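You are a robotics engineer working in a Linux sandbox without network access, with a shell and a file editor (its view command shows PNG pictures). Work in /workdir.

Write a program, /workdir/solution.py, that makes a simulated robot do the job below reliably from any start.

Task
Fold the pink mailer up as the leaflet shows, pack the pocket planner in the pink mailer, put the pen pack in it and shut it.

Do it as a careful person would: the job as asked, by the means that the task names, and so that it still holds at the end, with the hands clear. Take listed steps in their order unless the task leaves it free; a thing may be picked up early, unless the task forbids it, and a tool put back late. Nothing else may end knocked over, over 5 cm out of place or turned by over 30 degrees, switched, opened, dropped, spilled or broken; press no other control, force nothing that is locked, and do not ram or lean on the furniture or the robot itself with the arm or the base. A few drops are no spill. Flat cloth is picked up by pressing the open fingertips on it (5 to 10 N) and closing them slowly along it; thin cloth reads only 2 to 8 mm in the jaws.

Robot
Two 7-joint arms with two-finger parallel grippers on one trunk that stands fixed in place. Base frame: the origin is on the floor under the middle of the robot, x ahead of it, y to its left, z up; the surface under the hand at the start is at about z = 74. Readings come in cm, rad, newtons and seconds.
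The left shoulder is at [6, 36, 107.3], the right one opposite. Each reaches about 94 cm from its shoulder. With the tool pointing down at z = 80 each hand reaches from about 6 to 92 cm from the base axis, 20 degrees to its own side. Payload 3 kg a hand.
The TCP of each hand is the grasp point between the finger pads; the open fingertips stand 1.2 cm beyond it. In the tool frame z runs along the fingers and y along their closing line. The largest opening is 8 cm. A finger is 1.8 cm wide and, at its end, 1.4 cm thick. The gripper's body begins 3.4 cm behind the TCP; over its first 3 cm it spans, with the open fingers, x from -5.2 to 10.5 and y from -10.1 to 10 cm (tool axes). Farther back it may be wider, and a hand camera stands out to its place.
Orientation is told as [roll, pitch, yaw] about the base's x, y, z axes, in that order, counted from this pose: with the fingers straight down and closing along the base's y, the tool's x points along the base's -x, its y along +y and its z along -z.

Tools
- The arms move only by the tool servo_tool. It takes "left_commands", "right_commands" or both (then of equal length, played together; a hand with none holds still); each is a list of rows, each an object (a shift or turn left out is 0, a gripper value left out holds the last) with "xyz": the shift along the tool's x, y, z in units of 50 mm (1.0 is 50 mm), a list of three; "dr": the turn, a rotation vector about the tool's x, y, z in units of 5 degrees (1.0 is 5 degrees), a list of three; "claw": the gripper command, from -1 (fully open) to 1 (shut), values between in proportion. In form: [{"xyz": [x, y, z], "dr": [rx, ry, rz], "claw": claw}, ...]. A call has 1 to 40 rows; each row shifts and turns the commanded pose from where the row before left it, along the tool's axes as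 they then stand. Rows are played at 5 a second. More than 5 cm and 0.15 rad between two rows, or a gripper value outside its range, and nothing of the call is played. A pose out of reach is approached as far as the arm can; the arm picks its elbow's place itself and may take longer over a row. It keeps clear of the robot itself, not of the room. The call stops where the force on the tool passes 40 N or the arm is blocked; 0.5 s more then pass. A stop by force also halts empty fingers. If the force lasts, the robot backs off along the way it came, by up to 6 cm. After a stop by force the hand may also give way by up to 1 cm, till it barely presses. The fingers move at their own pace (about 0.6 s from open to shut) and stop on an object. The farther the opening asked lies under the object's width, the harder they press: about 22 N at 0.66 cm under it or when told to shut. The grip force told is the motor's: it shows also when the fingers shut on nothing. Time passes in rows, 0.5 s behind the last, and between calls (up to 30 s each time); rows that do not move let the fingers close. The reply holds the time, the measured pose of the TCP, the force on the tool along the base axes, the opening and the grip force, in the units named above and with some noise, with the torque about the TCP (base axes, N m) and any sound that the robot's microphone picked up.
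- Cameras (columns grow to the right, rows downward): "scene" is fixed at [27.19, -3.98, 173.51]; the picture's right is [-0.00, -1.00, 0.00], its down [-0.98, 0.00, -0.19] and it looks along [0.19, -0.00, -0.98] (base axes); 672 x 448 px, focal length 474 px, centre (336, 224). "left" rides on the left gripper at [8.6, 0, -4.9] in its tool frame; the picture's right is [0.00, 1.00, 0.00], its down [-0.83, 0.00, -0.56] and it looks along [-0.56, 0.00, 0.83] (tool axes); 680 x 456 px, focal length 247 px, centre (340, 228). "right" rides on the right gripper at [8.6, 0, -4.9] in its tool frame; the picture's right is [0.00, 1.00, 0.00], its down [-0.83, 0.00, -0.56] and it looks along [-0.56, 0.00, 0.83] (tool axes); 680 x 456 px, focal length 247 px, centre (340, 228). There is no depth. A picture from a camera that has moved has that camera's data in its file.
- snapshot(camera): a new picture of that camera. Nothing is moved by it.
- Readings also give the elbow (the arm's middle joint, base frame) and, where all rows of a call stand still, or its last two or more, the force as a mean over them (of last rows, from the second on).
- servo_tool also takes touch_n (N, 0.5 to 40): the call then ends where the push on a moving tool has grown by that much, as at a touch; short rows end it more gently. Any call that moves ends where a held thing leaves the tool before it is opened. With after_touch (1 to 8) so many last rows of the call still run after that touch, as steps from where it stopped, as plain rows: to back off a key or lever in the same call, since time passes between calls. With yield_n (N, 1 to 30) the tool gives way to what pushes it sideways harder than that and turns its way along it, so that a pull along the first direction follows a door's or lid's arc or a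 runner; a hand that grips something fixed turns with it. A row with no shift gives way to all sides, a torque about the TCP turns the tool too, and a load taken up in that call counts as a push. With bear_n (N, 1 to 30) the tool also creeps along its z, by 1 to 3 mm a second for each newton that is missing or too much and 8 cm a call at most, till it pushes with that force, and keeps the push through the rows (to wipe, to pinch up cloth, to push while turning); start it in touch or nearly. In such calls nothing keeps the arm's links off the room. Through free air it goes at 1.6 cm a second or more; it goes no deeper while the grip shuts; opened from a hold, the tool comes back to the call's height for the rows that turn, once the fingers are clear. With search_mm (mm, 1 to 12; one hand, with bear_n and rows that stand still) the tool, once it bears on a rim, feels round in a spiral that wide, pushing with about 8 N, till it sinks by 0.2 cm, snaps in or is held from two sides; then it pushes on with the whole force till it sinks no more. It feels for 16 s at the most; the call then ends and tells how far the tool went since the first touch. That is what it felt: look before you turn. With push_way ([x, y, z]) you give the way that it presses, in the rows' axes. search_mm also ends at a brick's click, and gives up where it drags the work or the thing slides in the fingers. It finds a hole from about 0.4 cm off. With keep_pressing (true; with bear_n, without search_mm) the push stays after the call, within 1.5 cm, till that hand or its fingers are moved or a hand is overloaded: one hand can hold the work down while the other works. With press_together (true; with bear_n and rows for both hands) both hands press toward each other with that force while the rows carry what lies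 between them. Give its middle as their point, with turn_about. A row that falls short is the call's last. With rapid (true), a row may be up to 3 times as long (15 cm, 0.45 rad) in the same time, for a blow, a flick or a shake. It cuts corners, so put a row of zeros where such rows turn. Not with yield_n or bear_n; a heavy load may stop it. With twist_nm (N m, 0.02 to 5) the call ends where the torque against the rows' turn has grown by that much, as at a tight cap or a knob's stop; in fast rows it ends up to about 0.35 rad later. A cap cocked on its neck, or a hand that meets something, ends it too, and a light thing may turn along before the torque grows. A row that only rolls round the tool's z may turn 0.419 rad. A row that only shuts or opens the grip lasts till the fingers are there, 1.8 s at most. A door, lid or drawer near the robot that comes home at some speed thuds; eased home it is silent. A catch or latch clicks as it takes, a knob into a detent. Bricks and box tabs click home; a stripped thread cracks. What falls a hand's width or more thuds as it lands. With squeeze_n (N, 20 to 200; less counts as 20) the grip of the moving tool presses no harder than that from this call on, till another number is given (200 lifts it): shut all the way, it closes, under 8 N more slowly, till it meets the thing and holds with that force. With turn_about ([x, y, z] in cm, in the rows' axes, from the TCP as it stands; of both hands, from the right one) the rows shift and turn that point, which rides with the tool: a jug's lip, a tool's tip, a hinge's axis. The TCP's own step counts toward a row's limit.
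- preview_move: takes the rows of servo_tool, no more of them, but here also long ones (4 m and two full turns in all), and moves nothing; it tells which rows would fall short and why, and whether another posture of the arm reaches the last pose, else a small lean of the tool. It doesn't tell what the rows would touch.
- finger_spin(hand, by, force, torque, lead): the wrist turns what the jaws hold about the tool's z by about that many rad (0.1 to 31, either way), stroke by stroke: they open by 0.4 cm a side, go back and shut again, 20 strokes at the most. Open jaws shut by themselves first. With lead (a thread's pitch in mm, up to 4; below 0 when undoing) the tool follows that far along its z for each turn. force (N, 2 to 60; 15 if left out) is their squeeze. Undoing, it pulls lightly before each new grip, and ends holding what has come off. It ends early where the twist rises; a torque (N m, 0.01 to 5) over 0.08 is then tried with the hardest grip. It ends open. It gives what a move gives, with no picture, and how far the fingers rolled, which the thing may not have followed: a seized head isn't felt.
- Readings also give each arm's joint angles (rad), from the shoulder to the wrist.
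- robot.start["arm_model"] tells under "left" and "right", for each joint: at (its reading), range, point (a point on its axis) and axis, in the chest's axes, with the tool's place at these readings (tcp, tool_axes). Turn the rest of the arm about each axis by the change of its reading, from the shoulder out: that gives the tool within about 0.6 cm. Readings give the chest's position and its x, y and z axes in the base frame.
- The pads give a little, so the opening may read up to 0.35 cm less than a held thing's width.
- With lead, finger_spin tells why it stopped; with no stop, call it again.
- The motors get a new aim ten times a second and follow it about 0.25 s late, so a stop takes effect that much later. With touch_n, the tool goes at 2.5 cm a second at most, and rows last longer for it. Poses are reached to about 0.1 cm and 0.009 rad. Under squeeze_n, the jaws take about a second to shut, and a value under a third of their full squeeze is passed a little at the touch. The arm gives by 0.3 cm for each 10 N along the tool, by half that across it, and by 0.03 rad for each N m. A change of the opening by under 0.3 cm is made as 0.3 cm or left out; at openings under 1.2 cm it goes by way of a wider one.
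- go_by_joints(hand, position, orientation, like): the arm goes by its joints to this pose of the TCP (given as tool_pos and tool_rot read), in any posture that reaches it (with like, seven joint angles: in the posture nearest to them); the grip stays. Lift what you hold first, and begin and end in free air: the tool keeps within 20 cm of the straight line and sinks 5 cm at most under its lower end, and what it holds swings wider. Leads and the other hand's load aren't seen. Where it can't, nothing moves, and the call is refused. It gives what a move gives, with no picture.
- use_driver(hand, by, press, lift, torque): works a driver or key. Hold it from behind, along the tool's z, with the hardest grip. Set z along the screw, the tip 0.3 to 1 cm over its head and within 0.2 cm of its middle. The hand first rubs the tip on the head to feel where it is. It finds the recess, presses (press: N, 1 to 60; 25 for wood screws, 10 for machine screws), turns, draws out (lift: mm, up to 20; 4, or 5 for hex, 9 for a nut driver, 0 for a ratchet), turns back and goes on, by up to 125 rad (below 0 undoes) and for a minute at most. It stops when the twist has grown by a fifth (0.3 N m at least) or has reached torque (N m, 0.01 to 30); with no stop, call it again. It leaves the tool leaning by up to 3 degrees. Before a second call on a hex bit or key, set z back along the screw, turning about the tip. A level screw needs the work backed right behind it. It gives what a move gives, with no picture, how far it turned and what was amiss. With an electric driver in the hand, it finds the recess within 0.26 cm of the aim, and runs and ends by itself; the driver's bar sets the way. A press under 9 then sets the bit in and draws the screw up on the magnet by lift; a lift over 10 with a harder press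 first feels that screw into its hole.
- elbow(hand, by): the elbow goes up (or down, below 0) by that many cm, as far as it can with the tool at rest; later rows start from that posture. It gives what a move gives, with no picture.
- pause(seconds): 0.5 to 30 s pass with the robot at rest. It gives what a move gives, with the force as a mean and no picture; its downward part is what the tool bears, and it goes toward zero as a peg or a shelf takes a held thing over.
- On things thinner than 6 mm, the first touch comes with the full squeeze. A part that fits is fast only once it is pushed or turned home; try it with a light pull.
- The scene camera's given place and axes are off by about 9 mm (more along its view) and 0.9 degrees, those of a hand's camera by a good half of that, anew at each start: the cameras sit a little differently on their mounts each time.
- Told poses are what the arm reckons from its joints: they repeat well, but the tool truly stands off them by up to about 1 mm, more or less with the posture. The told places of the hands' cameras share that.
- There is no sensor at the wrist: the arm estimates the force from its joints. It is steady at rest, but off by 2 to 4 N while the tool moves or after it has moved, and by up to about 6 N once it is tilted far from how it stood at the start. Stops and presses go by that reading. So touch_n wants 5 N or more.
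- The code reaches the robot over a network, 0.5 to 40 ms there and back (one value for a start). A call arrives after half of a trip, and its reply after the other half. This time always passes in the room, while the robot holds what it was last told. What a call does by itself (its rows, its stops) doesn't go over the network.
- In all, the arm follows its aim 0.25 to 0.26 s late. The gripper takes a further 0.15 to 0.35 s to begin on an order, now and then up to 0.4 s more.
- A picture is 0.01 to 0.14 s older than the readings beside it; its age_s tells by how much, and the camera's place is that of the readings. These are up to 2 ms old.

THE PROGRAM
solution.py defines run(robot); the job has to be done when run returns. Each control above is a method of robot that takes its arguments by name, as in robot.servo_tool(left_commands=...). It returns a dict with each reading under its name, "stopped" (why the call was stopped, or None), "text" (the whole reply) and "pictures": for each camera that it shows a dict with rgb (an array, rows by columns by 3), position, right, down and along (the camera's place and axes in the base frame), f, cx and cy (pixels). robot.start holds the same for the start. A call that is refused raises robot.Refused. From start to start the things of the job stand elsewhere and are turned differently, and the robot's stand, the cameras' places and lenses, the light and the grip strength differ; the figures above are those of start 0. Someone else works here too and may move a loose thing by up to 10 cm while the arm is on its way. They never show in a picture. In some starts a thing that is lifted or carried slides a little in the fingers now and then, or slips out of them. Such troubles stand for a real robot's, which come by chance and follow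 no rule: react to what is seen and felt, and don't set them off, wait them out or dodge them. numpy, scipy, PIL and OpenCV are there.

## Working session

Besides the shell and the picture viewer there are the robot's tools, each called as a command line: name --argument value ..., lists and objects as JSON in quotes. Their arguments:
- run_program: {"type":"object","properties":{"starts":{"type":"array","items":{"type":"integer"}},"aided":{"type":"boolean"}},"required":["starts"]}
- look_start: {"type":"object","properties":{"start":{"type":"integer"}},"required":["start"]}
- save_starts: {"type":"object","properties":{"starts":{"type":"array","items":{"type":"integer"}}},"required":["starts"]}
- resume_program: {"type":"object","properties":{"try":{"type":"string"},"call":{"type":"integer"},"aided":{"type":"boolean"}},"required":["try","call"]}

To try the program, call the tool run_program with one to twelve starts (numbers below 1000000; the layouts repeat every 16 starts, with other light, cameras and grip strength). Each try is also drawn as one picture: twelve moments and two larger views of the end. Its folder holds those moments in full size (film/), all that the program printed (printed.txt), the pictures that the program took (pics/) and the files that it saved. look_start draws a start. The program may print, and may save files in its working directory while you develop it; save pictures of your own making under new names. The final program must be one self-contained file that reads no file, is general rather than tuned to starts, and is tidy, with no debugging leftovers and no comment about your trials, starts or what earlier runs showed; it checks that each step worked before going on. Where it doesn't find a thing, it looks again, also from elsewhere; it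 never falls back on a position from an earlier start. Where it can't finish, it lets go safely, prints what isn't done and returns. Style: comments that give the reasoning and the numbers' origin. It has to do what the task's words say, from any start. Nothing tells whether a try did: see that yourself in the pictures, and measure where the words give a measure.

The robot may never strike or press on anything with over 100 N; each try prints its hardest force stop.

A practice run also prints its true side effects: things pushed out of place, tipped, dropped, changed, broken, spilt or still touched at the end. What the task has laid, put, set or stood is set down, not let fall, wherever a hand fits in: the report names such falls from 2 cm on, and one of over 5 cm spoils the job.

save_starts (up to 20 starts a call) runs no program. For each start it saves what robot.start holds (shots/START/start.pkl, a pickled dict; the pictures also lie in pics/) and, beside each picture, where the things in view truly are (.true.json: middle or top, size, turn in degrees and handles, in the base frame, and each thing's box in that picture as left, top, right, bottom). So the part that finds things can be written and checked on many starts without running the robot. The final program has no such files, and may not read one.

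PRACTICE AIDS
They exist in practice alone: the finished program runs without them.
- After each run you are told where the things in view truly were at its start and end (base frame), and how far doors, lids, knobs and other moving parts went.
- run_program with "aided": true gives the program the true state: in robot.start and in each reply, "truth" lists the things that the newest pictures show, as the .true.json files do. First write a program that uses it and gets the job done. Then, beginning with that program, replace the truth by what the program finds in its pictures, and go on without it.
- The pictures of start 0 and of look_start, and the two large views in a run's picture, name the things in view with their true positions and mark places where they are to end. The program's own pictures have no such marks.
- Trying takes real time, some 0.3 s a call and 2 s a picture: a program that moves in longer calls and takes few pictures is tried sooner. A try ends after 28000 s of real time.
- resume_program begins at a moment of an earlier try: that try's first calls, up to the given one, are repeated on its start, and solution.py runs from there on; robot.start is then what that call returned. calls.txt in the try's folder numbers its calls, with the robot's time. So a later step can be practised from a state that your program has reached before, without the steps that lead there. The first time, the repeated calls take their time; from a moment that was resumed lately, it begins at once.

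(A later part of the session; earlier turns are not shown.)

```bash
cd /workdir; cat p/e_worker.py p/h_run.py dev.py
```

```text
# ---------------------------------------------------------------- looking

MAILER = Mailer()
MIDDLE = V(0, 4.5, 0)                   # of the flat blank, which lies within 23 cm of this point
CAMERA = V(8.6, 0, -4.9 - TIP)          # from between the fingertips
GAZE = 24                               # between the fingers and the middle of what the camera sees beside them
WORLD = on_table(0, 0)


def watch(frame, target, heading, tilt, distance):
    """Waypoint for a look at target, from this heading and tilt off the vertical."""
    return frame(target, axes(heading, tilt - GAZE), 8, CAMERA + distance * V(-sin(GAZE), 0, cos(GAZE)))


class Worker(Arms):
    """The arms, with what is known of the cameras, the mailer and the place to work at."""

    def __init__(self, robot):
        super().__init__(robot)
        self.mounts = {hand: np.zeros(6) for hand in HANDS}
        self.state = {}
        self.depth = self.left = None   # the bare table's far end, and the y at which the blank is worked
        self.holder = None              # the hand that grips the front wall

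    @property
    def box(self):
        return on_table(self.state['x'], self.state['y'], self.state['yaw'])

    def side(self, hand):
        """The mailer's frame, mirrored so that x points to the hand's side."""
        return self.box.side(OWN[hand])

    def angle(self, panel):
        return self.state.get(panel, 0)

    def view(self, hand):
        self.call('snapshot', camera=hand)
        blocks = []
        for each in HANDS:
            (place, tool), (fingers, body) = self.pose(each), hand_blocks(self.gap(each))
            blocks += [corners @ tool.T + place for corners in (fingers if each == hand else fingers + body)]
        return View(self.reading['pictures'][hand], self.mounts[hand], blocks)

    def park(self, hand):
        """Up and out to the hand's own side, where it hides nothing."""
        self.travel(hand, WORLD((45, 8 + 38 * OWN[hand], 30), axes(180), 8))

    def lookouts(self, hand):
        """Places to see the mailer from. The raised lid is seen from the side and front, so that the leaflet's pink
        drawings aren't behind it."""
        if self.angle('back') < 45:
            line = (self.box.point(MIDDLE) - SHOULDER[hand]) * (1, 1, 0)
            middle = SHOULDER[hand] * (1, 1, 0) + line * min(1, 70 / np.linalg.norm(line))     # within easy reach
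            return [watch(WORLD, middle, easy_heading(hand, middle) + turn, tilt, 34) for turn, tilt in ((0, 24), (50, 35), (-50, 35))]
        return [watch(self.side(hand), (0, 2, 8), heading, tilt, 36) for heading, tilt in ((-20, 56), (10, 45), (-40, 50))]

    def look(self, *hands, panels=()):
        """Finds the mailer and the angles of these panels again, from one lookout of each hand after another."""
        views = []
        for number in range(3):
            for hand in hands:
                self.travel(hand, self.lookouts(hand)[number], out=self.angle('back') > 45)
            views += [self.view(hand) for hand in hands]
            if self.recognise(views, panels):
                return
        raise Trouble('the mailer is not to be seen as it should be')

    def recognise(self, views, panels=()):
        state, agreement = fit(views, MAILER, self.state, ('x', 'y', 'yaw', *panels))
        if agreement > .7:
            self.state = state
        return agreement > .7

    def confirm(self, *hands):
        """A last look from where the hands are, as the mailer may have been moved while they came."""
        before = self.box
        if not self.recognise([self.view(hand) for hand in hands]) or np.linalg.norm(before.local(self.box.point(MIDDLE)) - MIDDLE) > 1:
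            raise Trouble('the mailer has moved')

    def find_blank(self):
        """Looks straight down on the table before the robot, then on its parts. Returns the view that shows the blank."""
        for spot in ((55, 10, 0), (55, 25, 0), (50, -2, 0), (65, 12, 0)):
            self.travel('left', watch(WORLD, spot, 180, 8, 40))
            view = self.view('left')
            patch = largest_patch((view.shares['pink'] > .5) & view.clear)
            if patch.sum() > 5000:
                state = fit([view], MAILER, search(view, MAILER, self.state, patch, range(0, 360, 10)), ('x', 'y', 'yaw'))[0]
                if overlap(view, MAILER, state, patch) > .85:
                    self.state = state
                    return view
        raise Trouble('the mailer is not to be found')

    def calibrate(self, hand):
        """The blank, seen from three sides, tells how the camera sits on its mount: as told, it is up to 1.3 cm off."""
        views = []
        for waypoint in self.lookouts(hand):
            self.travel(hand, waypoint)
            views.append(self.view(hand))
        self.park(hand)
        state, agreement = fit(views, MAILER, self.state, ('x', 'y', 'yaw'), (20, 10, 5, 4, 4), [self.mounts[hand]])
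        if agreement < .85:
            self.mounts[hand][:] = 0
            raise Trouble('the views of the blank disagree')
        self.state = state

    def find_item(self, item):
        """Looks over the table to the right of the mailer, then round about."""
        for spot in ((56, -28, 0), (48, -18, 0), (66, -18, 0), (48, -36, 0), (66, -36, 0)):
            self.travel('right', watch(WORLD, spot, 210, 15, 34))
            state = spot_item(self.view('right'), item, TABLE + .4)
            if state:
                return state
        raise Trouble(f'the {item.name} is not to be found')


# ---------------------------------------------------------------- the job

STEPS = [('finding the things', survey), ('raising the front wall', raise_front), ('raising the back wall', raise_back),
         ('creasing the walls', crease_walls),
         ('folding the left back ear', fold_back_ear, 'left'), ('folding the left front ear', fold_front_ear, 'left'),
         ('folding the right back ear', fold_back_ear, 'right'), ('folding the right front ear', fold_front_ear, 'right'),
         ('folding the left side wall', roll_side, 'left'), ('folding the right side wall', roll_side, 'right'),
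         ('setting the box by the tray', set_for_packing),
         ('bending the wings', start_wings), ('creasing the wings', crease_wings), ('folding the tuck', fold_tuck),
         ('packing the pocket planner', pack, PLANNER, 3.8, (0, .45, 3.05), 17, 8),
         ('packing the pen pack', pack, PENS, 3.3, (.3, .8, 3.6), 0, 13.5),
         ('raising the lid', raise_lid), ('shutting the lid', shut)]


def stand_back(bot):
    """Lets go of everything and draws both hands out along their fingers."""
    bot.holder = None
    for hand in HANDS:
        if bot.tip(hand)[2] < TABLE + 23:
            bot.move(hand, bot.shifted(hand, gap=min(8, bot.gap(hand) + 2)), hold=1, loose=True)
            bot.move(hand, bot.shifted(hand, back=7), step=1.5, loose=True)
            bot.move(hand, bot.shifted(hand, up=max(0, TABLE + 25 - bot.tip(hand)[2])), step=2.5, loose=True)


def run(robot):
    bot = Worker(robot)
    for number, (name, step, *arguments) in enumerate(STEPS):
        for _ in range(3):
            try:
                step(bot, *arguments)
                break
            except Trouble as trouble:
                print(f'Trouble while {name}: {trouble}.')
                stand_back(bot)
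        else:
            print('Not done:', ', '.join(left[0] for left in STEPS[number:]) + '.')
            return
    for hand in HANDS:
        bot.park(hand)
    print('The mailer is folded, packed and shut.')


# ---- development hooks
import pickle, time
np.set_printoptions(precision=2, suppress=True, linewidth=200)
KEY = {'front wall': 'front', 'back wall': 'back', 'lid': 'lid', 'tuck flap': 'tuck'}
for _s, _n in ((1, 'right'), (-1, 'left')):
    KEY.update({f'{_n} {a}': (b, _s) for a, b in (('front ear', 'front ear'), ('back ear', 'back ear'), ('outer wall', 'outer'), ('wall top', 'top'), ('inner wall', 'inner'), ('lid wing', 'wing'))})
def short(k): return k[0].upper() if isinstance(k, str) else {'front ear': 'f', 'back ear': 'b', 'outer': 'O', 'top': 'T', 'inner': 'I', 'wing': 'W'}[k[0]] + '+-'[k[1] < 0]
Plain = Worker
class Worker(Plain):
    def __init__(s, robot):
        if 'arm_model' not in robot.start: robot.start['arm_model'] = pickle.load(open('/workdir/shots/1/start.pkl', 'rb'))['arm_model']
        super().__init__(robot); s.T = {}; s.n = 0; s.note(); s.step = ''; s.was = {}; globals()['BOT'] = s
    def note(s):
        for t in s.reading.get('truth') or []:
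            o = s.T.get(t['name']); s.T[t['name']] = t
            if o and t['name'] in ('pocket planner', 'pen pack') and 'packing' not in s.step and np.linalg.norm(V(*o['centre']) - t['centre']) > .5: print('  MOVED', s.n, t['name'], o['centre'], t['centre'])
    def call(s, tool, **a):
        try: super().call(tool, **a)
        except Trouble as e: print('  REFUSED', s.n, e, *[V(*v) if isinstance(v, list) and tool != 'servo_tool' else '' for v in a.values()], V(*s.reading[a.get('hand', 'left') + '_joint angles'])); raise
        s.n += 1; s.note(); r = s.reading
        notes = [l[:130] for l in r['text'].split('\n') if l and not any(k in l.split(':')[0] for k in ('time_s', 'tool_pos', 'tool_rot', 'wrist_force', 'mean force', 'torque', 'finger_gap', 'grip_force', 'joint angles', 'elbow', 'chest', 'joints allow', 'stops so far', 'stopped in'))] if tool != 'snapshot' else []
        if r['stopped'] and not ('left the tool' in r['stopped'] and 'side wall' in s.step): notes.append('STOP ' + r['stopped'][:90])
        if notes: print('  NOTE', s.n, *notes)
        if VERBOSE and any(v in s.step for v in VERBOSE) and tool == 'servo_tool' and s.T: s.tell()
    def true(s):
        if 'pink mailer' not in s.T: return None
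        m = s.T['pink mailer']; st = {'x': m['centre'][0], 'y': m['centre'][1], 'yaw': m['yaw']}
        P = [t for n, t in s.T.items() if 'axis' in t and n[12:] in ('front wall', 'back wall', 'left outer wall', 'right outer wall')]
        if P: st['yaw'] += np.clip(np.mean([(azimuth(t['axis']) - m['yaw'] + 45) % 90 - 45 for t in P]), -.5, .5)
        return st | {KEY[n[12:]]: t['now'] for n, t in s.T.items() if n[12:] in KEY}
    def changes(s):
        t = s.true(); out = ' '.join('%s=%.0f' % (short(k), v) for k, v in t.items() if k in KEY.values() and abs(v - s.was.get(k, 0)) > 2.5)
        s.was.update({k: v for k, v in t.items() if abs(v - s.was.get(k, 0)) > 2.5}); return out
    def tell(s):
        f = lambda v, d=1: '[' + ' '.join('%.*f' % (d, x) for x in v) + ']'; m = s.T['pink mailer']
        print('   #%d' % s.n, *['%s%s F%s g%.2f' % (h[0].upper(), f(s.box.local(s.tip(h))), f(s.box.matrix.T @ s.reading[h + '_wrist_force'], 0), s.gap(h)) for h in HANDS], 'M%s %.0f t%s' % (f(s.box.local(m['centre'])), wrap(m['yaw'] - s.state['yaw']), m['tilt']), s.changes())
    def view(s, hand):
        v = super().view(hand)
        if s.T: pickle.dump(dict(picture=v.picture | {'rgb': cv2.imencode('.png', v.picture['rgb'])[1]}, clear=np.packbits(v.clear), hand=hand, mount=s.mounts[hand].copy(), truth=s.true(), T=s.T, prior=dict(s.state), step=s.step, n=s.n), open('view%03d.pkl' % s.n, 'wb'))
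        v.n = s.n; return v
    def recognise(s, views, panels=()):
        prior = dict(s.state); ok = super().recognise(views, panels); t = s.true()
        if t:
            pickle.dump(dict(views=[v.n for v in views], panels=list(panels), prior=prior, truth=t, step=s.step), open('look%03d.pkl' % s.n, 'wb'))
            e = V(s.state['x'] - t['x'], s.state['y'] - t['y'], wrap(s.state['yaw'] - t['yaw']) / 5); bad = ['%s %.0f/%.0f' % (short(k), s.angle(k), t.get(k, 0)) for k in panels if abs(s.angle(k) - t.get(k, 0)) > 4]
            if not QUIET and (not ok or np.abs(e).max() > .25 or bad): print('  look', s.n, ok, e, *bad)
            if TRUTH: s.state.update({k: t[k] for k in ('x', 'y', 'yaw', *panels) if k in t}); return True
        return ok
def traced(name, step):
    def go(bot, *a):
        bot.step = name; n = bot.n + 1
        try: step(bot, *a)
        finally:
            print('%s #%d-%d' % (name, n, bot.n), bot.changes() if bot.T else '', *(['depth', bot.depth, bot.left, bot.mounts['left'], bot.mounts['right']] if step is survey else []))
            if step is pack and bot.T: print('  ', *['%s %s %.0f t%s' % (n, bot.box.local(bot.T[n]['centre']), wrap(2 * (bot.T[n]['yaw'] - bot.state['yaw'])) / 2, bot.T[n]['tilt']) for n in ('pocket planner', 'pen pack') if n in bot.T])
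            pickle.dump({k: getattr(bot, k) for k in ('state', 'mounts', 'depth', 'left', 'holder', 'aim')}, open('bot%03d.pkl' % bot.n, 'wb'))
    return go
STEPS = [(n, traced(n, f), *a) for n, f, *a in STEPS][FIRST:LAST]
if RESUME:
    _init = Worker.__init__
    def _again(s, robot): _init(s, robot); s.__dict__.update(pickle.load(open(RESUME, 'rb'))); s.n = int(RESUME[-7:-4])
    Worker.__init__ = _again
if LAST:
    _run = run
    def run(robot):
        def once(bot, *a): raise SystemError('end')
        STEPS.append(('end', once))
        try: _run(robot)
        except SystemError: pass
if ONCE:
    def stand_back(bot): raise SystemError('first trouble')
```

```bash
cd /workdir; cat p/f_walls.py
```

```text
# ---------------------------------------------------------------- the flat blank
# A crease springs back by 35 to 55 degrees, more the farther it is bent, and eases while it is held. So every panel is
# bent well past where it is to stay and kept there for some seconds.
# A finger is 1.8 wide and 1.4 thick, which gives the .9 and .7 in the moves below. The arm gives 1 cm to 25 N.

# The blank is worked with its front wall toward the left hand, and the box with its front away from the robot: each hand
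# then has one side to itself, and the lid leans back toward the robot, clear of the leaflet.
FLAT_YAW, WALL_YAW, PACK_YAW = 178, 97, 90
TOE = V(-.9, 0, 0)      # the edge of the fingertips that faces away from the camera


def survey(bot):
    """Sets the cameras right and sees how much room the leaflet and the items' tray leave."""
    bot.park('right')
    bot.depth = free_depth(bot.find_blank())
    for hand in HANDS:
        bot.calibrate(hand)
    tray = np.mean([bot.find_item(item)['y'] for item in (PLANNER, PENS)])
    bot.left = np.clip(tray + 41.5, 18, 22)     # the blank's radius, the tray's, and room for the right hand's camera


def site(bot, room, inward=0):
    """Where to work: 55 cm out suits both arms, if that leaves this much room before the leaflet."""
    return V(min(55, bot.depth - room), bot.left - inward)


def flat_site(bot, yaw, *touched):
    """The blank's frame at the site: its edge 2 cm from the leaflet at least, and the spots that a hand touches 9 cm."""
    ahead = [MAILER.corners({'x': 0, 'y': 0, 'yaw': yaw})[:, 0].max() + 2] + [(Rz(yaw) @ spot)[0] + 9 for spot in touched]
    return on_table(*site(bot, max(ahead) - (Rz(yaw) @ MIDDLE)[0]), yaw).child(-MIDDLE)


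def expect(bot, panel, low, high):
    if not low <= bot.angle(panel) <= high:
        raise Trouble(f'{panel} stands at {bot.angle(panel):.0f} degrees')


def slide_blank(bot, turn):
    """One stroke: the shut hands stand in two opposite notches of the blank, bring it to the site and turn it there."""
    yaw, strokes = bot.state['yaw'], []
    for s in (1, -1):
        notches = V(-14.6 * s, -7.2, 0), V(8.85 * s, 22.7, 0)   # beside a front ear and beside the tuck, 3 mm clear
        for left, right in (notches, notches[::-1]):
            # Beyond these slants of the line between the hands, one arm comes in the other's way.
            slant = wrap(yaw + azimuth(left - right) - 90)
            part = np.clip(slant + turn, -68, 45) - slant
            if -72 <= slant <= 49:
                strokes.append((abs(part) - .05 * abs(slant + part + 10), part, {'left': left, 'right': right}))
    _, part, notch = max(strokes, key=lambda stroke: stroke[0])
    frames = [bot.box] + [flat_site(bot, yaw + angle, *notch.values()) for angle in span(0, part, 5)]
    heading = {hand: min((0, 180), key=lambda choice: max(twist(hand, frame(notch[hand], axes(choice))) for frame in frames))
               for hand in HANDS}

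    def standing(hand, frame, height, out):
        # Upright, a hand reaches 80 cm from its shoulder; leaning back toward it, 8 cm more.
        line = frame.local(SHOULDER[hand]) - notch[hand]
        tool = axes(heading[hand], np.clip(2 * (np.hypot(*line[:2]) - 72), 0, 24), azimuth(line))
        return frame(notch[hand] + out * np.sign(notch[hand]) + V(0, 0, height + np.abs(tool[2, :2]) @ (.9, 1.4)), tool, 0)

    def both(frames, height, out=0):
        return {hand: [standing(hand, frame, height, out) for frame in frames] for hand in HANDS}

    for hand in HANDS:
        bot.travel(hand, both(frames[:1], 12)[hand][0])
    bot.confirm(*HANDS)
    frames[0] = bot.box
    bot.go(both(frames[:1], .8))
    bot.go(both(frames[:1], .12), step=.4)
    bot.go(both(frames[1:], .12), step=.7)
    bot.go(both(frames[-1:], .4, 1), step=.5)
    bot.go(both(frames[-1:], 12, 1))
    bot.state.update(x=frames[-1].origin[0], y=frames[-1].origin[1], yaw=yaw + part)


def lay_out(bot):
    for _ in range(6):
        bot.park('right')
        bot.look('left', panels=['front'] if bot.angle('front') else [])
        turn = wrap(FLAT_YAW - bot.state['yaw'])
        if abs(turn) < 6 and np.linalg.norm(bot.box.origin - flat_site(bot, FLAT_YAW).origin) < 2.5:
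            return
        slide_blank(bot, turn)
    raise Trouble('the blank does not come to the site')


def hold_down(bot, spot, lean, force):
    """The open right hand presses the blank on the table, leaning away from where the left one works."""
    tool, place = axes(90, lean), V(*spot, BOARD + .9 * sin(lean))
    bot.move('right', bot.box(place + V(0, 0, 8), tool, 6), bot.box(place + V(0, 0, .8), tool))
    bot.move('right', bot.box(place - V(0, 0, force / 25), tool), step=.4)


def lift_edge(bot):
    """Gets a finger under the front wall. One finger presses against the cut edge, which is all that friction needs to
    raise it by a centimetre. The hand then swivels, so that the other finger comes under the wall and takes it on."""
    hinge, width, bite, gap = bot.box.child((0, -END, 0)), 5.75, .4, 6.5
    pusher, lifter = TOE - V(0, gap / 2 + .7, 0), TOE + V(0, gap / 2 + .7, -.55)

    def at(finger, angle, radius, up, roll, swivel, lean=-12):
        place = V(-finger[1], -radius * cos(angle), radius * sin(angle) + up)
        return hinge(place, Rz(swivel) @ Ry(-roll) @ axes(-90, lean), gap, finger)

    bot.move('left', *[at(pusher, 0, width + .6, up, -4, 6) for up in (3, .5)])
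    bot.move('left', at(pusher, 0, width + .6, -.1, -4, 6), at(pusher, 0, width - bite, -.05, -4, 6), step=.25)
    bot.move('left', *[at(pusher, 8 * t, width - bite, 0, 5 * t - 4, 6) for t in (.25, .5, .75, 1)])
    # Where the finger has come to tells the edge's true radius, and how far the arm sags under its load.
    reached = hinge.local(bot.tip('left', pusher))
    radius, sag = np.hypot(*reached[1:]) - bite - .08, (width - bite) * sin(8) - reached[2]
    first = np.degrees(.95 / width)
    bot.move('left', *[at(pusher, first, radius, sag, 4, swivel) for swivel in (6, 3, 1, -1)])
    way = []
    for angle in span(first, 55, 2.5):
        fade = np.interp(angle, (30, 50), (1, 0))
        way.append(at(lifter, angle, radius + np.interp(angle, (25, 45), (-.15, .15)), sag * fade, 4 * fade,
                      np.interp(angle, (first, first + 6), (-2, -6)) * fade, np.interp(angle, (20, 55), (-12, 40))))
    bot.move('left', *way, turn=5.2)


def raise_front(bot):
    def behind_wall(first, last):
        return [bot.box((0, -END - 4.8 * cos(a) - HALF * sin(a), HALF + 4.8 * sin(a) - HALF * cos(a)), axes(-90, 40), None, TOE)
                for a in span(first, last, 5)]

    lay_out(bot)
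    if bot.angle('front') > 60:
        return
    bot.travel('left', bot.box((0, -20, 15), axes(-90), 6.5))
    bot.travel('right', bot.box((0, 10, 15), axes(90)))
    bot.confirm('left')
    hold_down(bot, (0, 2.5), 22, 25)
    bot.confirm('left')
    lift_edge(bot)
    bot.move('left', *behind_wall(60, 125))
    bot.pause(3)
    bot.move('left', *behind_wall(120, 65), bot.box((0, -6, 9), axes(-90, 20)), bot.box((0, -14, 16), axes(-90)))
    bot.move('right', bot.shifted('right', 1.5), bot.shifted('right', 8), bot.box((0, 10, 15), axes(90)), step=2)
    bot.park('right')
    bot.state['front'] = 75
    bot.look('left', panels=['front'])
    expect(bot, 'front', 55, 100)


# ---------------------------------------------------------------- holding the mailer by its front wall

def on_wall(side, gap=None, out=0, wall=90, lean=25, height=3.25):
    """The grip on the front wall: off its middle and leaning outward, which leaves the other side to the other hand."""
    tool = axes(0, lean)
    return side.child((5, -END, HALF), Rx(90 - wall))(V(0, 0, height) - out * tool[:, 2], tool, gap)


def check_board(bot, hand):
    if not BOARD - .15 < bot.gap(hand) < BOARD + .2:
        raise Trouble(f'the {hand} hand does not hold the board')


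def pinch(bot, hand):
    bot.move(hand, bot.shifted(hand, gap=0), hold=3)
    check_board(bot, hand)


def let_go(bot):
    hand, bot.holder = bot.holder, None
    bot.move(hand, bot.shifted(hand, gap=2.5), hold=1, loose=True)
    bot.move(hand, bot.shifted(hand, back=6), (bot.side(hand).point((19, -6, 16)), bot.aim[hand][1], None))


def take_hold(bot, hand):
    """This hand grips the front wall, and then the other one lets go of it."""
    if bot.holder == hand:
        return
    bot.look(hand, *[OTHER[hand]] * (not bot.holder), panels=['front', 'back', 'lid'])
    side, wall = bot.side(hand), bot.angle('front')
    bot.travel(hand, on_wall(side, 2.5 if bot.holder else 4, 16, wall), out=True)
    bot.move(hand, on_wall(side, None, 0, wall), step=2.5)
    pinch(bot, hand)
    if bot.holder:
        let_go(bot)
    bot.holder = hand
    bot.move(hand, on_wall(side))
    bot.state['front'] = 90


def carry(bot, place, yaw):
    """The holder slides the mailer to another place."""
    start, (tcp, tool) = bot.box, bot.aim[bot.holder]
    first, goal = V(*[bot.state[key] for key in ('x', 'y', 'yaw')]), V(*place, yaw)
    goal[2] = first[2] + wrap(yaw - first[2])
    way = []
    for t, up in [(t, .4) for t in span(0, 1, .2)] + [(1, 0)]:
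        frame = on_table(*(first + (goal - first) * t))
        way.append((frame.point(start.local(tcp) + V(0, 0, up)), frame.matrix @ start.matrix.T @ tool, None))
    bot.move(bot.holder, *way, step=2.5)
    check_board(bot, bot.holder)
    bot.state.update(zip(('x', 'y', 'yaw'), goal))


def raise_back(bot):
    """The right hand holds the lid down while the left one swings the floor up by the front wall, and on over the back
    wall once the right hand has gone. When the floor comes down again, back wall and lid rise."""
    def swung(back, front, slack, gap=None, out=0):
        # slack keeps the grip a little inside its circle, so that it doesn't drag the lid from under the right hand
        floor = box.child((0, END, HALF), Rx(-back)).child((0, slack - END, -HALF))
        return on_wall(floor, gap, out, front, 13, 2.5)

    def swing(*keys):
        bot.move('left', *[swung(*key) for key in blend(keys, 5)])
        check_board(bot, 'left')

    lay_out(bot)
    front = bot.angle('front')
    bot.travel('right', bot.box((3, 25, 15), axes(90)))
    box = bot.box
    bot.travel('left', swung(0, front, 0, 4, 8))
    bot.confirm('right')
    box = bot.box
    bot.move('left', swung(0, front, 0))
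    pinch(bot, 'left')
    bot.holder = 'left'
    hold_down(bot, (1, 20.7), 20, 22)
    # The front wall folds out as the floor rises, so that the hand stays above the table and within reach.
    swing((0, front, 0), (10, 75, .3), (25, 70, .35), (45, 45, .3), (65, 10, .25), (95, -20, .25))
    bot.move('right', box((1, 21.5, 3.5), axes(90, 20)), box((1, 45, 14), axes(90, 20)))
    swing((95, -20, .25), (115, -10, .3), (137, -5, .35))
    bot.pause(8)
    swing((137, -5, .35), (100, 0, .1), (80, 15, 0), (40, 55, 0), (0, 90, 0))
    bot.state.update(front=90, back=70)
    carry(bot, site(bot, 21, 3), WALL_YAW)
    bot.look('right', panels=['back', 'lid'])
    expect(bot, 'back', 55, 100)


def crease_walls(bot):
    """Both walls still lean out, and so the corners of their ears would stick up and jam the side walls. The right hand
    pins the mailer by its flat side, and the left one pushes each wall far enough over to stay upright."""
    def pinning(up):
        return bot.side('right')((18.5, 0, BOARD + .9 * sin(10) + up), axes(0, 10), 7)

    def pushing(end, y, z, lean):
        return bot.box((-2.5, end * y, z), axes(90 * end, lean), 6, TOE)

    def behind(end, angle, radius, lean):
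        # While the front wall lies flatter than the finger leans, the finger's side takes it by the edge.
        below = 1.2 * (angle < 90 - lean and end < 0)
        return pushing(end, END + (radius + below) * cos(angle) + HALF * sin(angle) - below * sin(lean),
                       HALF + (radius + below) * sin(angle) - HALF * cos(angle) - below * cos(lean), lean)

    bot.travel('right', pinning(12), out=True)
    bot.move('right', pinning(.8))
    bot.move('right', pinning(-1.05), step=.4)
    if bot.holder:
        let_go(bot)
    # At first the hand's body pushes the lid; the fingers take over low down before the lid's own crease would give.
    clear = END + 21.7 * cos(min(bot.angle('back'), 85)) + 3.8
    bot.travel('left', bot.box((14, 4, 27), axes(45), 6))
    bot.travel('left', pushing(1, clear, 24, 25))
    bot.move('left', pushing(1, clear, 8, 25))
    way = [behind(1, *key) for key in blend([(85, 7.5, 25), (105, 7.5, 25), (130, 5.5, 22), (BACK_MAX, 5, 12)], 5)]
    bot.move('left', *way, step=1.5)
    bot.pause(5)
    bot.move('left', *way[::-1], pushing(1, 12, 8, 25), step=1)
    bot.move('left', pushing(1, 12, 26, 25))
    bot.travel('left', pushing(-1, 11, 25, 10), out=True)
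    way = [behind(-1, angle, 4.55, np.interp(angle, (80, 130), (10, 30))) for angle in span(20, FRONT_MAX, 5)]
    bot.move('left', *way)
    bot.pause(5)
    bot.move('left', *way[:9:-1], pushing(-1, 9, 14, 10), bot.box((22, -8, 16), axes(-90, 10)))
    bot.move('right', pinning(1.5), pinning(12), step=2)
    bot.state.update(front=88, back=88)
    bot.look(*HANDS, panels=['front', 'back', 'lid'])
    expect(bot, 'front', 78, 105)
    expect(bot, 'back', 83, 100)


BACK_MAX, FRONT_MAX = 150, 150


def ready(bot, hand, *panels):
    """Before this hand works on its side: the other one holds the mailer at the site, and it has been looked at."""
    take_hold(bot, OTHER[hand])
    bot.look(hand, panels=['back', 'lid', *panels])
    if np.linalg.norm(bot.box.origin[:2] - site(bot, 21, 3)) > 2 or abs(wrap(bot.state['yaw'] - WALL_YAW)) > 4:
        bot.park(hand)
        carry(bot, site(bot, 21, 3), WALL_YAW)
        bot.look(hand, panels=['back', 'lid', *panels])
    return bot.side(hand)


# ---------------------------------------------------------------- ears and side walls

def behind_ear(side, end, y, first, last, up=0):
    """Way of the open hand's inner finger against the outer face of an ear (end: -1 front, 1 back) hinged at y.
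    The other finger passes outside the box. At the back, the hand leans away from the wing."""
    tool, way = axes(-90, 30 * (end > 0)), []
    for angle in span(first, last, 7.5):
        along, inward = V(cos(angle), -end * sin(angle), 0), V(-sin(angle), -end * cos(angle), 0)
        clear = HALF + .7 * abs(sin(angle)) + .9 * abs(cos(angle))
        way.append(side(V(EAR_X, y, 2.8 + up) + 3.7 * along - clear * inward, tool, 8, V(0, 4.7, 0)))
    return way


def fold_front_ear(bot, hand):
    ear = 'front ear', OWN[hand]
    side = ready(bot, hand, ear)
    first = max(bot.angle(ear), 0) - 15
    bot.travel(hand, behind_ear(side, -1, -END, first, first, up=10)[0], out=True)
    bot.move(hand, *behind_ear(side, -1, -END, first, 160))
    bot.pause(2)
    bot.move(hand, *behind_ear(side, -1, -END, 160, 65), *behind_ear(side, -1, -END, 65, 65, up=7))
    bot.state[ear] = 90
    bot.look(hand, panels=['back', 'lid', ear])
    expect(bot, ear, 70, 115)


def fold_back_ear(bot, hand):
    """The lid's wing is right above this ear. So the hand first reaches in from the side and draws the ear out from under
    the wing; then a finger can come behind it from above."""
    def hook(angle, out=0):
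        radius, gap, tool = np.interp(angle, (0, 40), (3, 3.8)), np.interp(angle, (-10, 60), (8, 3)), axes(0, 35)
        place = V(EAR_X + radius * cos(angle) + HALF * sin(angle), hinge - radius * sin(angle) + HALF * cos(angle), 3.4)
        return side(place - out * tool[:, 2], tool, gap, TOE - V(0, gap / 2, 0))

    ear = 'back ear', OWN[hand]
    side = ready(bot, hand, ear)
    hinge = END + 3 / np.tan(np.radians(bot.angle('back')))     # at the fingers' height
    if bot.angle(ear) < 35:
        bot.travel(hand, hook(-32, 12), out=True)
        bot.move(hand, *[hook(angle) for angle in (*span(-32, 77, 7), *span(70, 20, 7))], hook(20, 7))
        bot.move(hand, *behind_ear(side, 1, hinge, 20, 20, up=7), hold=2)
    else:
        bot.travel(hand, behind_ear(side, 1, hinge, 20, 20, up=8)[0], out=True)
    bot.move(hand, *behind_ear(side, 1, hinge, 20, 160))
    bot.pause(2)
    bot.move(hand, *behind_ear(side, 1, hinge, 160, 65), *behind_ear(side, 1, hinge, 65, 65, up=7))
    bot.state[ear] = 90
    bot.look(hand, panels=['back', 'lid', ear])
    expect(bot, ear, 70, 115)


def on_inner(outer, roll, radius):
    """Point on the inner wall's outer face; roll is the sum of the two creases at the side wall's top."""
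    def toward(angle):
        return V(cos(angle), 0, sin(angle))

    return V(SIDE, 0, HALF) + WALL * toward(outer) + ROLL * toward(outer + roll / 2) + radius * toward(outer + roll) \
        + HALF * toward(outer + roll - 90)


def roll_side(bot, hand):
    """The holder tips the mailer so that a finger gets under the side's end. The finger lifts the side up and over the ears.
    Then one finger stays behind the outer wall, and the other one pushes the inner wall down and draws it in."""
    def tipped(angle):
        return side.child((-rest, 0, 0), Ry(-angle)).child((rest, 0, 0))

    def finger(frame, place, lean, gap, edge=1.4):
        return frame(place, axes(-90 + .5 * max(lean - 10, 0), lean, 0), gap, V(0, gap / 2 + edge, 0))

    side, holder, reach = ready(bot, hand), OTHER[hand], 21.07
    rest = SIDE + (HALF if bot.angle(('outer', OWN[holder])) else WALL)     # the crease that the tipped mailer rests on
    tip = np.degrees(7 / (reach + rest))
    end = side.local(tipped(tip).point((reach, 0, 0)))
    bot.travel(hand, finger(side, end + V(2.5, 0, 9), 35, 0), out=True)
    bot.go({holder: [on_wall(tipped(tip).side(-1))], hand: [finger(side, end + V(2.5, 0, 5), 35, 0)]})
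    check_board(bot, holder)
    bot.move(hand, finger(side, end + V(1.5, 0, -2.2), 35, 0), finger(side, end + V(-.9, 0, -2.2), 35, 0), step=1)
    keys = blend([(tip, 5, 0), (tip / 2, 25, 8), (0, 50, 20), (0, 75, 35)], 5)
    bot.go({holder: [on_wall(tipped(angle).side(-1)) for angle, _, _ in keys],
            hand: [finger(tipped(angle), on_inner(outer, roll, 4.4), np.interp(outer, (40, 75), (35, 10)), 0) for angle, outer, roll in keys]})
    bot.move(hand, *[finger(side, on_inner(outer, roll, 4.4), lean, gap)
                     for outer, roll, lean, gap in blend([(75, 35, 10, 0), (90, 50, 0, 6), (90, 90, 0, 7)], 5)])
    if hand == 'right':
        bot.elbow_out(hand)
    way = []
    for down in span(0, 60, 7.5):
        place = on_inner(90, 90 + down, np.interp(down, (0, 30, 60), (3.4, 4.2, 3.7)))
        way.append(finger(side, place, 0, np.interp(down, (0, 45, 60), (7, 10.3 - place[0], 9.8 - place[0])) if down else 7, 0))
    bot.move(hand, *way[:5], step=.5)
    bot.move(hand, *way[5:], step=.5)
    check_board(bot, holder)
    latch_side(bot, hand, side)


def latch_side(bot, hand, side):
    """With the fingers astride the side wall, they pinch the inner wall in and the palm presses the top down, till both
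    tabs have clicked into their slots."""
    def at(x, height, gap=None):
        return side((x, 0, height), axes(-90), gap)

    def work(*way, **options):
        bot.move(hand, *way, loose=True, **options)

    middle, goal = SIDE - ROLL / 2, bot.clicks + 2
    work(at(7.9, 2.8, 3.6), at(7.9, 2.7, 3), at(7.9, 2.6, 2.3), step=.3, hold=1)
    for _ in range(6):
        work(at(8.3, 2.2, 1.5), at(middle, 2.2, .9), step=.15, hold=4)
        work(at(middle, .7), step=.3, hold=5)
        work(at(middle, .7, 1.6), hold=3)
        work(at(middle, .6), hold=3)
        work(at(middle, 2.3, 2.3), step=.4)
        if bot.clicks >= goal:
            break
    bot.move(hand, at(middle, 9))
    bot.travel(hand, side((21, -5, 16), axes(-90)))
    bot.state.update({(panel, OWN[hand]): 90 for panel in ('outer', 'top', 'inner')}, back=89)
    if bot.clicks < goal:
        raise Trouble('the tabs have not clicked')
```

```bash
cd /workdir; cat p/g_lid.py; tail -c 600 solution.py | head -5; grep -n "^FIRST\|^LAST\|^RESUME\|^ONCE\|^TRUTH" solution.py
```

```text
# ---------------------------------------------------------------- wings and tuck

def on_lid(lid, radius, off=0):
    """Point on the lid, off toward its outer face."""
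    return V(0, END - radius * sin(lid) + off * cos(lid), RIM + radius * cos(lid) + off * sin(lid))


def on_tuck(lid, tuck, radius, off=0):
    angle = lid + tuck
    return on_lid(lid, LID) + V(0, off * cos(angle) - radius * sin(angle), radius * cos(angle) + off * sin(angle))


def set_for_packing(bot):
    """The box goes nearer to the tray, where the right hand has room on all sides of it."""
    take_hold(bot, 'left')
    bot.park('right')
    carry(bot, (site(bot, 21)[0], 5), PACK_YAW)
    let_go(bot)


def start_wings(bot):
    """Both hands pinch a wing. While one turns its wing in, the other one keeps the lid from giving way."""
    def at(hand, angle, gap=None, out=0):
        tool = Rz(-angle) @ axes(0, 45)
        return bot.side(hand)(V(WING_X + 3.4 * cos(angle), END - 3.4 * sin(angle), 12.3) - out * tool[:, 2], tool, gap)

    bot.look(*HANDS, panels=['lid', *WINGS])
    for hand in HANDS:
        bot.travel(hand, at(hand, 0, 4, 10), out=True)
    bot.confirm(*HANDS)
    bot.go({hand: [at(hand, 0)] for hand in HANDS})
    bot.go({hand: [at(hand, 0, 0)] for hand in HANDS}, hold=3)
    for hand, back in zip(HANDS, (45, 60)):     # the left hand makes room for the right one's turn
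        check_board(bot, hand)
        bot.move(hand, *[at(hand, angle) for angle in span(0, 110, 7)])
        bot.pause(3)
        bot.move(hand, *[at(hand, angle) for angle in span(110, back, 7)])
    bot.move('left', *[at('left', angle) for angle in span(45, 60, 7)])
    bot.go({hand: [at(hand, 60, 2.5)] for hand in HANDS}, hold=2, loose=True)
    bot.go({hand: [at(hand, 60, 2.5, 6), at(hand, 30, 2.5, 12)] for hand in HANDS})
    bot.state.update({wing: 60 for wing in WINGS})


def crease_wings(bot):
    """Each hand then closes on its wing and the lid's back, and so bends the wing far enough to stay square."""
    def squeezing(angle):
        radius = np.interp(angle, (80, 100, 120), (3.8, 3.2, 3.8))
        front = END - radius * sin(angle) + HALF * cos(angle) + np.interp(angle, (70, 100), (1.4, 0))
        rear = front + 4.2 if angle <= 100 else np.interp(angle, (100, 115), (6.4, 5.55))
        return V(WING_X + radius * cos(angle) + HALF * sin(angle) + .38, (front + rear) / 2, 11.5), rear - front

    def both(angles, shift=V(0, 0, 0)):
        return {hand: [bot.side(hand)(place + shift, axes(0, 65), gap) for place, gap in map(squeezing, angles)] for hand in HANDS}

    bot.look(*HANDS, panels=['lid', *WINGS])
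    away = both([40], V(8, 0, 4))
    for hand in HANDS:
        bot.travel(hand, away[hand][0], out=True)
    bot.confirm(*HANDS)
    bot.go(both([40, *span(45, 100, 7)]))
    bot.go(both(span(103, 120, 3)), loose=True)
    bot.go(both(span(123, 148, 3)), hold=2, loose=True)
    bot.pause(4)
    bot.go(both(span(144, 70, 4)), loose=True)
    bot.go(away)
    bot.state.update({wing: 88 for wing in WINGS})
    bot.look(*HANDS, panels=['lid', 'tuck', *WINGS])
    for wing in WINGS:
        expect(bot, wing, 78, 110)


WINGS = ('wing', 1), ('wing', -1)


def pin(bot):
    """The left hand presses on its side wall with 24 N, leaning out of the lid's way."""
    def at(up, out=0):
        return bot.box((SIDE + .13 + out, 0, RIM + .05 + up), axes(0, 44), 6.2)

    bot.travel('left', at(7, 8), out=True)
    bot.confirm('left')
    bot.move('left', at(.8))
    free, depth = bot.load('left'), .3
    for _ in range(3):
        bot.move('left', at(-depth), step=.3, hold=3)
        missing = 24 - (bot.load('left') - free)
        if missing < 4:
            break
        depth += min(missing, 18) / 32
    if missing > 12:
        raise Trouble('the left hand has missed the side wall')


def unpin(bot):
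    bot.move('left', bot.shifted('left', 2), bot.box((18, 3, 18), axes(0, 44)), step=2.5)


def fold_tuck(bot):
    """The right hand pinches the tuck and turns it in, while it takes the lid back. So the lid stays open for packing."""
    def at(lid, tuck, gap=None, out=0):
        return bot.side('right')(on_tuck(lid, tuck, 2.2 + out) + V(1.5, 0, 0), Rx(lid + tuck) @ axes(0), gap)

    bot.look(*HANDS, panels=['lid', 'tuck'])
    first = bot.angle('lid'), bot.angle('tuck')
    pin(bot)
    bot.travel('right', at(*first, 4, 8), out=True)
    bot.move('right', at(*first))
    pinch(bot, 'right')
    bot.move('right', *[at(*key) for key in blend([first, (-45, 50), (-90, 118)], 5)])
    bot.pause(3)
    bot.move('right', *[at(*key) for key in blend([(-90, 118), (-52, 68)], 5)])
    bot.move('right', at(-52, 68, 3), hold=2, loose=True)
    bot.move('right', at(-52, 68, 3, 9))
    unpin(bot)
    bot.state.update(lid=-51, tuck=66)
    bot.look(*HANDS, panels=['lid', 'tuck'])
    expect(bot, 'tuck', 50, 85)
    expect(bot, 'lid', -70, -35)


# ---------------------------------------------------------------- packing

def pack(bot, item, grip, place, pitch, roll):
    """The hand is wider than the box. It takes the item near one end, grip from its middle, and holds it in with this
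    pitch and roll, so that the item is let go with its lowest corner just above what it is to lie on."""
    def holding(frame, up=0, gap=None, back=0):
        return frame((-grip, 0, .5 * sin(pitch) - .1), axes(180, pitch), gap) if not up else \
            holding(Frame(frame.origin + V(0, 0, up) - back * bot.box.matrix[:, 0], frame.matrix), gap=gap)

    width = item.size[1]
    bot.look('left', panels=['lid'])
    state = bot.find_item(item)
    lying = min((item.frame(state | {'yaw': state['yaw'] + turn}) for turn in (0, 180)), key=lambda frame: twist('right', holding(frame)))
    bot.travel('right', holding(lying, 14, min(8, width + 2.2)))
    bot.move('right', holding(lying, 2), holding(lying), step=2)
    bot.move('right', holding(lying, gap=0), hold=4)
    if abs(bot.gap('right') - width) > .5:
        raise Trouble(f'the {item.name} is not in the hand')
    bot.move('right', holding(lying, 2), holding(lying, 16), step=2.5)
    inside = bot.box.child(place, Ry(pitch) @ Rx(roll))
    bot.travel('right', holding(inside, 13, back=2), out=True)
    bot.move('right', holding(inside, 6))
    bot.move('right', holding(inside, 2), holding(inside), step=.8)
    bot.move('right', holding(inside, gap=width + .7), hold=4, loose=True)
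    bot.move('right', holding(inside, 3), holding(inside, 14, back=2), step=2)


# ---------------------------------------------------------------- shutting

def raise_lid(bot):
    """A finger behind the lid bends it forward, so that it rests leaning a little over the box."""
    def at(lid, up=0):
        place = on_lid(lid, 8.28, HALF) if lid > 0 else on_lid(lid, LID) + V(0, HALF, -np.interp(lid, (-50, 0), (1.2, 2.2)))
        return bot.side('right')(place + V(3, 0, up), axes(-90, np.interp(lid, (-30, -10), (-12, 0))), 0, -TOE)

    bot.look(*HANDS, panels=['lid', 'tuck'])
    first = bot.angle('lid') - 17
    pin(bot)
    bot.travel('right', at(first, 12), out=True)
    bot.move('right', *[at(lid) for lid in span(first, 62, 7.5)])
    bot.pause(3)
    bot.move('right', *[at(lid) for lid in span(62, 10, 7.5)], at(10, 7), bot.side('right')((8, -8, 22), axes(-90)))
    unpin(bot)
    bot.state['lid'] = 22
    bot.look(*HANDS, panels=['lid', 'tuck'])
    expect(bot, 'lid', 10, 40)


def shut(bot):
    """The right hand comes down astride lid and tuck. Its front finger bends the tuck under and steers it in behind the
    front wall; its rear finger then presses the lid home. The left hand backs the box against the push."""
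    def backing(out, up=0):
        return bot.box((2.6, END + HALF + out, 5.1 + up), axes(90, 38), 8, TOE)

    def steering(lid, tuck, up=0):
        place = on_tuck(lid, tuck, np.interp(tuck, (90, 115), (4, 3.2)) if lid < 55 else 3.2, HALF)
        below = (on_lid(lid, 0, HALF) - place) @ V(0, cos(lid), sin(lid))
        tilt = max(4, np.degrees(np.arcsin(min(1, below / gap))) - lid)     # keeps the rear finger above the lid
        return bot.side('right')(place + V(2.5, 0, up), Rx(tilt) @ axes(0), gap, V(0, gap / 2, 0))

    def pressing(lid, radius, up=0):
        tool = Rx(np.interp(lid, (68, 80), (3, 0))) @ axes(0)
        return bot.side('right')(on_lid(lid, radius, HALF) + V(2.5, 0, up), tool, None, V(0, -gap / 2, 0))

    gap, lid, tuck = 5.5, bot.angle('lid'), bot.angle('tuck')
    bot.travel('left', backing(4, 12), out=True)
    bot.move('left', backing(1.5))
    bot.move('left', backing(0), step=.6)
    bot.travel('right', steering(lid, tuck, 8), out=True)
    bot.move('right', steering(lid, tuck, 2))
    keys = [(lid, tuck - 6), (lid, tuck), (lid + 14, 80), (lid + 18, 90), (45, 105), (52, 117)]
    bot.move('right', *[steering(*key) for key in blend(keys, 4)], hold=2)
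    bot.move('right', *[steering(*key) for key in blend([(52, 117), (62, 115), (68, 107)], 2)])
    bot.move('right', pressing(68, 5.5), pressing(72, 8.6), step=1, turn=4.6)
    bot.move('right', *[pressing(angle, 8.6) for angle in span(74, 92, 3)], hold=2)
    bot.pause(5)
    bot.move('right', pressing(90, 8.6, 1), pressing(90, 8.6, 2), pressing(90, 14, 12))
    bot.move('left', backing(2), backing(4, 10))
    bot.state.update(lid=90, tuck=90)
    bot.look(*HANDS, panels=['lid'])
    expect(bot, 'lid', 86, 95)
, 'depth', 'left', 'holder', 'aim')}, open('bot%03d.pkl' % bot.n, 'wb'))
    return go
STEPS = [(n, traced(n, f), *a) for n, f, *a in STEPS][FIRST:LAST]
if RESUME:
    _init = Worker.__init__
1273:TRUTH = 1
1276:FIRST = 3
1277:LAST = 18
1278:RESUME = '/workdir/runs/089_start13/bot130.pkl'
1280:ONCE = 1
```

resume_program --try "089_start13" --call 130 --aided true

```text
start 13: the program ran to its end; ended at 330 s after 43 calls; force stops 1, the hardest at 40 N; side effects: order box front is still touched; order box right back ear is still touched; picture: runs/090_start13/film.png
truly, at the start (base frame, cm): pink mailer middle [60.6, 17.1, 74.1], turned -110.0 degrees; pocket planner middle [56.0, -29.6, 75.2], turned -71.0 degrees; pink mailer inside top [61.0, 17.0, 74.3], turned -110.0 degrees; pen pack middle [65.3, -26.7, 75.2], turned -76.0 degrees; pink mailer front wall middle [52.8, 19.9, 74.1], turned to 0.0 degrees (shut 90.0, open 0.0); order tray middle [60.6, -28.2, 74.5], turned -73.0 degrees; pink mailer right front ear middle [49.3, 9.6, 74.1], turned to -0.0 degrees (shut 90.0, open 0.0); pink mailer left front ear middle [56.5, 30.1, 74.1], turned to -0.0 degrees (shut 90.0, open 0.0); pink mailer right outer wall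 middle [56.7, 6.0, 74.1], turned to -0.0 degrees (shut 90.0, open 0.0); pink mailer left outer wall middle [64.6, 28.3, 74.1], turned to -0.0 degrees (shut 90.0, open 0.0); pink mailer back wall middle [68.5, 14.3, 74.1], turned to -0.0 degrees (shut 90.0, open 0.0); pink mailer right wall top middle [55.6, 2.9, 74.1], turned to 0.0 degrees (shut 90.0, open 0.0); pink mailer left wall top middle [65.7, 31.3, 74.1], turned to 0.0 degrees (shut 90.0, open 0.0); pink mailer right back ear middle [64.8, 4.1, 74.1], turned to 0.0 degrees (shut 90.0, open 0.0); pink mailer left back ear middle [72.0, 24.6, 74.1], turned to 0.0 degrees (shut 90.0, open 0.0); pink mailer right inner wall middle [54.5, -0.1, 74.1], turned to 0.0 degrees (shut 90.0, open 0.0)
truly, at the end (base frame, cm): pink mailer middle [54.8, 15.0, 74.2], turned 98.0 degrees; pink mailer inside top [54.4, 14.9, 74.3], turned 98.0 degrees; pink mailer left front ear middle [61.7, 5.0, 77.0], turned to -1.3 degrees (shut 90.0, open 0.0); pink mailer front wall middle [60.1, 15.7, 77.1], turned to 89.6 degrees (shut 90.0, open 0.0); pink mailer right inner wall middle [52.3, 33.1, 74.3], turned to -0.1 degrees (shut 90.0, open 0.0); pink mailer right back ear middle [49.0, 24.8, 77.1], turned to 33.4 degrees (shut 90.0, open 0.0); pink mailer right wall top middle [52.7, 29.9, 74.2], turned to 0.1 degrees (shut 90.0, open 0.0); pink mailer right outer wall middle [53.2, 26.7, 74.2], turned to 0.8 degrees (shut 90.0, open 0.0); pink mailer left outer wall middle [56.4, 3.3, 74.2], turned to 0.1 degrees (shut 90.0, open 0.0); pink mailer right lid wing middle [47.0, 23.9, 85.3], turned to 0.2 degrees (shut 90.0, open 0.0); pink mailer left wall top middle [56.8, 0.0, 74.2], turned to -0.3 degrees (shut 90.0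, open 0.0); pink mailer right front ear middle [58.7, 26.5, 77.0], turned to -1.3 degrees (shut 90.0, open 0.0); pink mailer back wall middle [49.1, 14.2, 77.1], turned to 84.8 degrees (shut 90.0, open 0.0); pink mailer left back ear middle [50.2, 3.4, 76.9], turned to -9.9 degrees (shut 90.0, open 0.0); pink mailer left lid wing middle [49.7, 4.3, 85.3], turned to 0.0 degrees (shut 90.0, open 0.0); pink mailer left inner wall middle [57.3, -3.2, 74.2], turned to 0.2 degrees (shut 90.0, open 0.0)
truly, parts that move: pink mailer front wall turns from 90 (shut) to 0 (open) degrees: 0 at the start, -19.5 to 143.6 on the way, 89.6 at the end; pink mailer right front ear turns from 90 (shut) to 0 (open) degrees: -0 at the start, -14.9 to 0.1 on the way, -1.3 at the end; pink mailer left front ear turns from 90 (shut) to 0 (open) degrees: -0 at the start, -14.9 to 0.1 on the way, -1.3 at the end; pink mailer right outer wall turns from 90 (shut) to 0 (open) degrees: -0 at the start, -1.2 to 0.8 on the way, 0.8 at the end; pink mailer left outer wall turns from 90 (shut) to 0 (open) degrees: -0 at the start, -0.7 to 0.3 on the way, 0.1 at the end; pink mailer back wall turns from 90 (shut) to 0 (open) degrees: -0 at the start, -0 to 147 on the way, 84.8 at the end; pink mailer right wall top turns from 90 (shut) to 0 (open) degrees: 0 at the start, 0 to 0.1 on the way, 0.1 at the end; pink mailer left wall top turns from 90 (shut) to 0 (open) degrees: 0 at the start, -0.3 to 0.2 on the way, -0.3 at the end
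 F=89 B=69
   #133 L[5.1 -5.4 2.7] F[0 -1 4] g0.27 R[-18.5 0.0 1.3] F[-2 -0 2] g7.00 M[0.1 -0.0 0.2] 0 t0 
   #134 L[5.1 -5.4 2.7] F[-1 -2 3] g0.27 R[-18.5 0.0 0.4] F[-6 8 24] g7.00 M[0.1 -0.0 0.2] 0 t0 
   #135 L[5.1 -5.4 2.6] F[2 -2 0] g2.52 R[-18.4 0.0 0.4] F[-6 7 23] g7.00 M[0.1 0.1 0.2] 0 t0 F=74
   #136 L[18.6 -6.0 14.8] F[-1 0 0] g2.48 R[-18.4 -0.0 0.4] F[-3 5 22] g7.00 M[0.1 0.3 0.2] 1 t0 
   #138 L[14.0 4.0 27.0] F[-0 -2 2] g5.98 R[-18.4 -0.1 0.4] F[-3 5 22] g7.00 M[0.1 0.3 0.2] 1 t0 F=38
   #140 L[-2.5 17.8 7.6] F[-1 -1 2] g5.98 R[-18.4 -0.1 0.4] F[-2 5 22] g7.00 M[0.1 0.3 0.2] 1 t0 
   #141 L[-2.5 2.2 3.4] F[2 7 22] g5.98 R[-18.4 -0.1 0.5] F[-3 3 21] g7.00 M[0.1 0.3 0.1] 1 t0 B=142 b+=-8 b-=-8
   #143 L[-2.5 12.8 7.6] F[0 -2 2] g5.98 R[-18.3 -0.1 0.5] F[-3 4 21] g7.00 M[0.1 0.2 0.2] 1 t0 B=86
   #144 L[-2.5 12.9 25.6] F[1 -2 2] g5.98 R[-18.3 -0.1 0.5] F[-3 3 21] g7.00 M[0.1 0.2 0.2] 1 t0 
   #149 L[-2.6 -2.6 2.7] F[-2 -5 13] g5.92 R[-18.4 -0.1 0.5] F[-2 3 21] g7.00 M[0.1 0.2 0.1] 1 t0 F=140 f+=-5 f-=-5
   #151 L[22.0 -7.9 16.1] F[-0 -1 -1] g5.98 R[-18.4 -0.2 0.5] F[-2 3 21] g7.00 M[0.1 0.2 0.2] 1 t0 F=83 f+=-1 f-=-1
   #152 L[22.0 -8.0 16.0] F[0 -2 0] g5.98 R[-18.6 0.0 12.4] F[-1 1 -2] g7.00 M[0.1 0.2 0.2] 1 t0 
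   #154 L[18.2 -4.6 27.5] F[-0 0 2] g7.96 R[-18.5 0.0 12.4] F[-1 2 -1] g7.00 M[0.1 0.2 0.2] 1 t0 
   #156 L[18.1 -4.6 27.5] F[-0 -0 2] g7.96 R[-18.1 -4.6 27.5] F[-3 1 -1] g7.99 M[0.1 0.2 0.2] 1 t0 
creasing the walls #131-158 
   #164 L[18.1 -4.6 27.5] F[1 0 0] g7.96 R[-11.7 -7.5 17.8] F[0 1 1] g4.01 M[0.0 0.0 0.2] 0 t0 
   #165 L[18.1 -4.6 27.5] F[0 0 -0] g7.96 R[-5.0 -5.7 3.4] F[-0 1 2] g4.01 M[0.0 0.0 0.2] 0 t0 
   #166 L[18.1 -4.6 27.5] F[0 1 -0] g7.96 R[-5.0 -5.7 3.3] F[-0 0 1] g0.27 M[0.0 0.1 0.2] 0 t0 
   #167 L[18.1 -4.6 27.5] F[-0 1 -0] g7.96 R[-5.0 -5.4 3.4] F[-0 -1 0] g0.27 M[0.0 0.0 0.2] 0 t0 F=90 B=83
   #171 L[16.6 1.8 8.6] F[1 -1 1] g5.85 R[-5.0 -5.4 3.4] F[-1 -1 1] g0.27 M[0.0 0.0 0.2] 0 t0 b+=34
   #172 L[17.1 5.6 9.8] F[0 -1 -0] g7.99 R[-5.0 -5.4 3.4] F[-2 0 2] g0.27 M[0.0 0.0 0.2] 0 t0 
  NOTE 173 STOP stopped in row 4 (left hand): the force on the tool passed its limit at 40 N (the readings
   #173 L[17.1 5.7 4.0] F[1 -0 2] g7.96 R[-5.0 -5.4 3.4] F[-2 -0 1] g0.27 M[0.0 0.0 0.2] 0 t0 
folding the left back ear #159-173 
Trouble while folding the left back ear: stopped in row 4 (left hand): the force on the tool passed its limit at 40 N (the readings are from after the stop); the commanded pose is now the measured one.
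```

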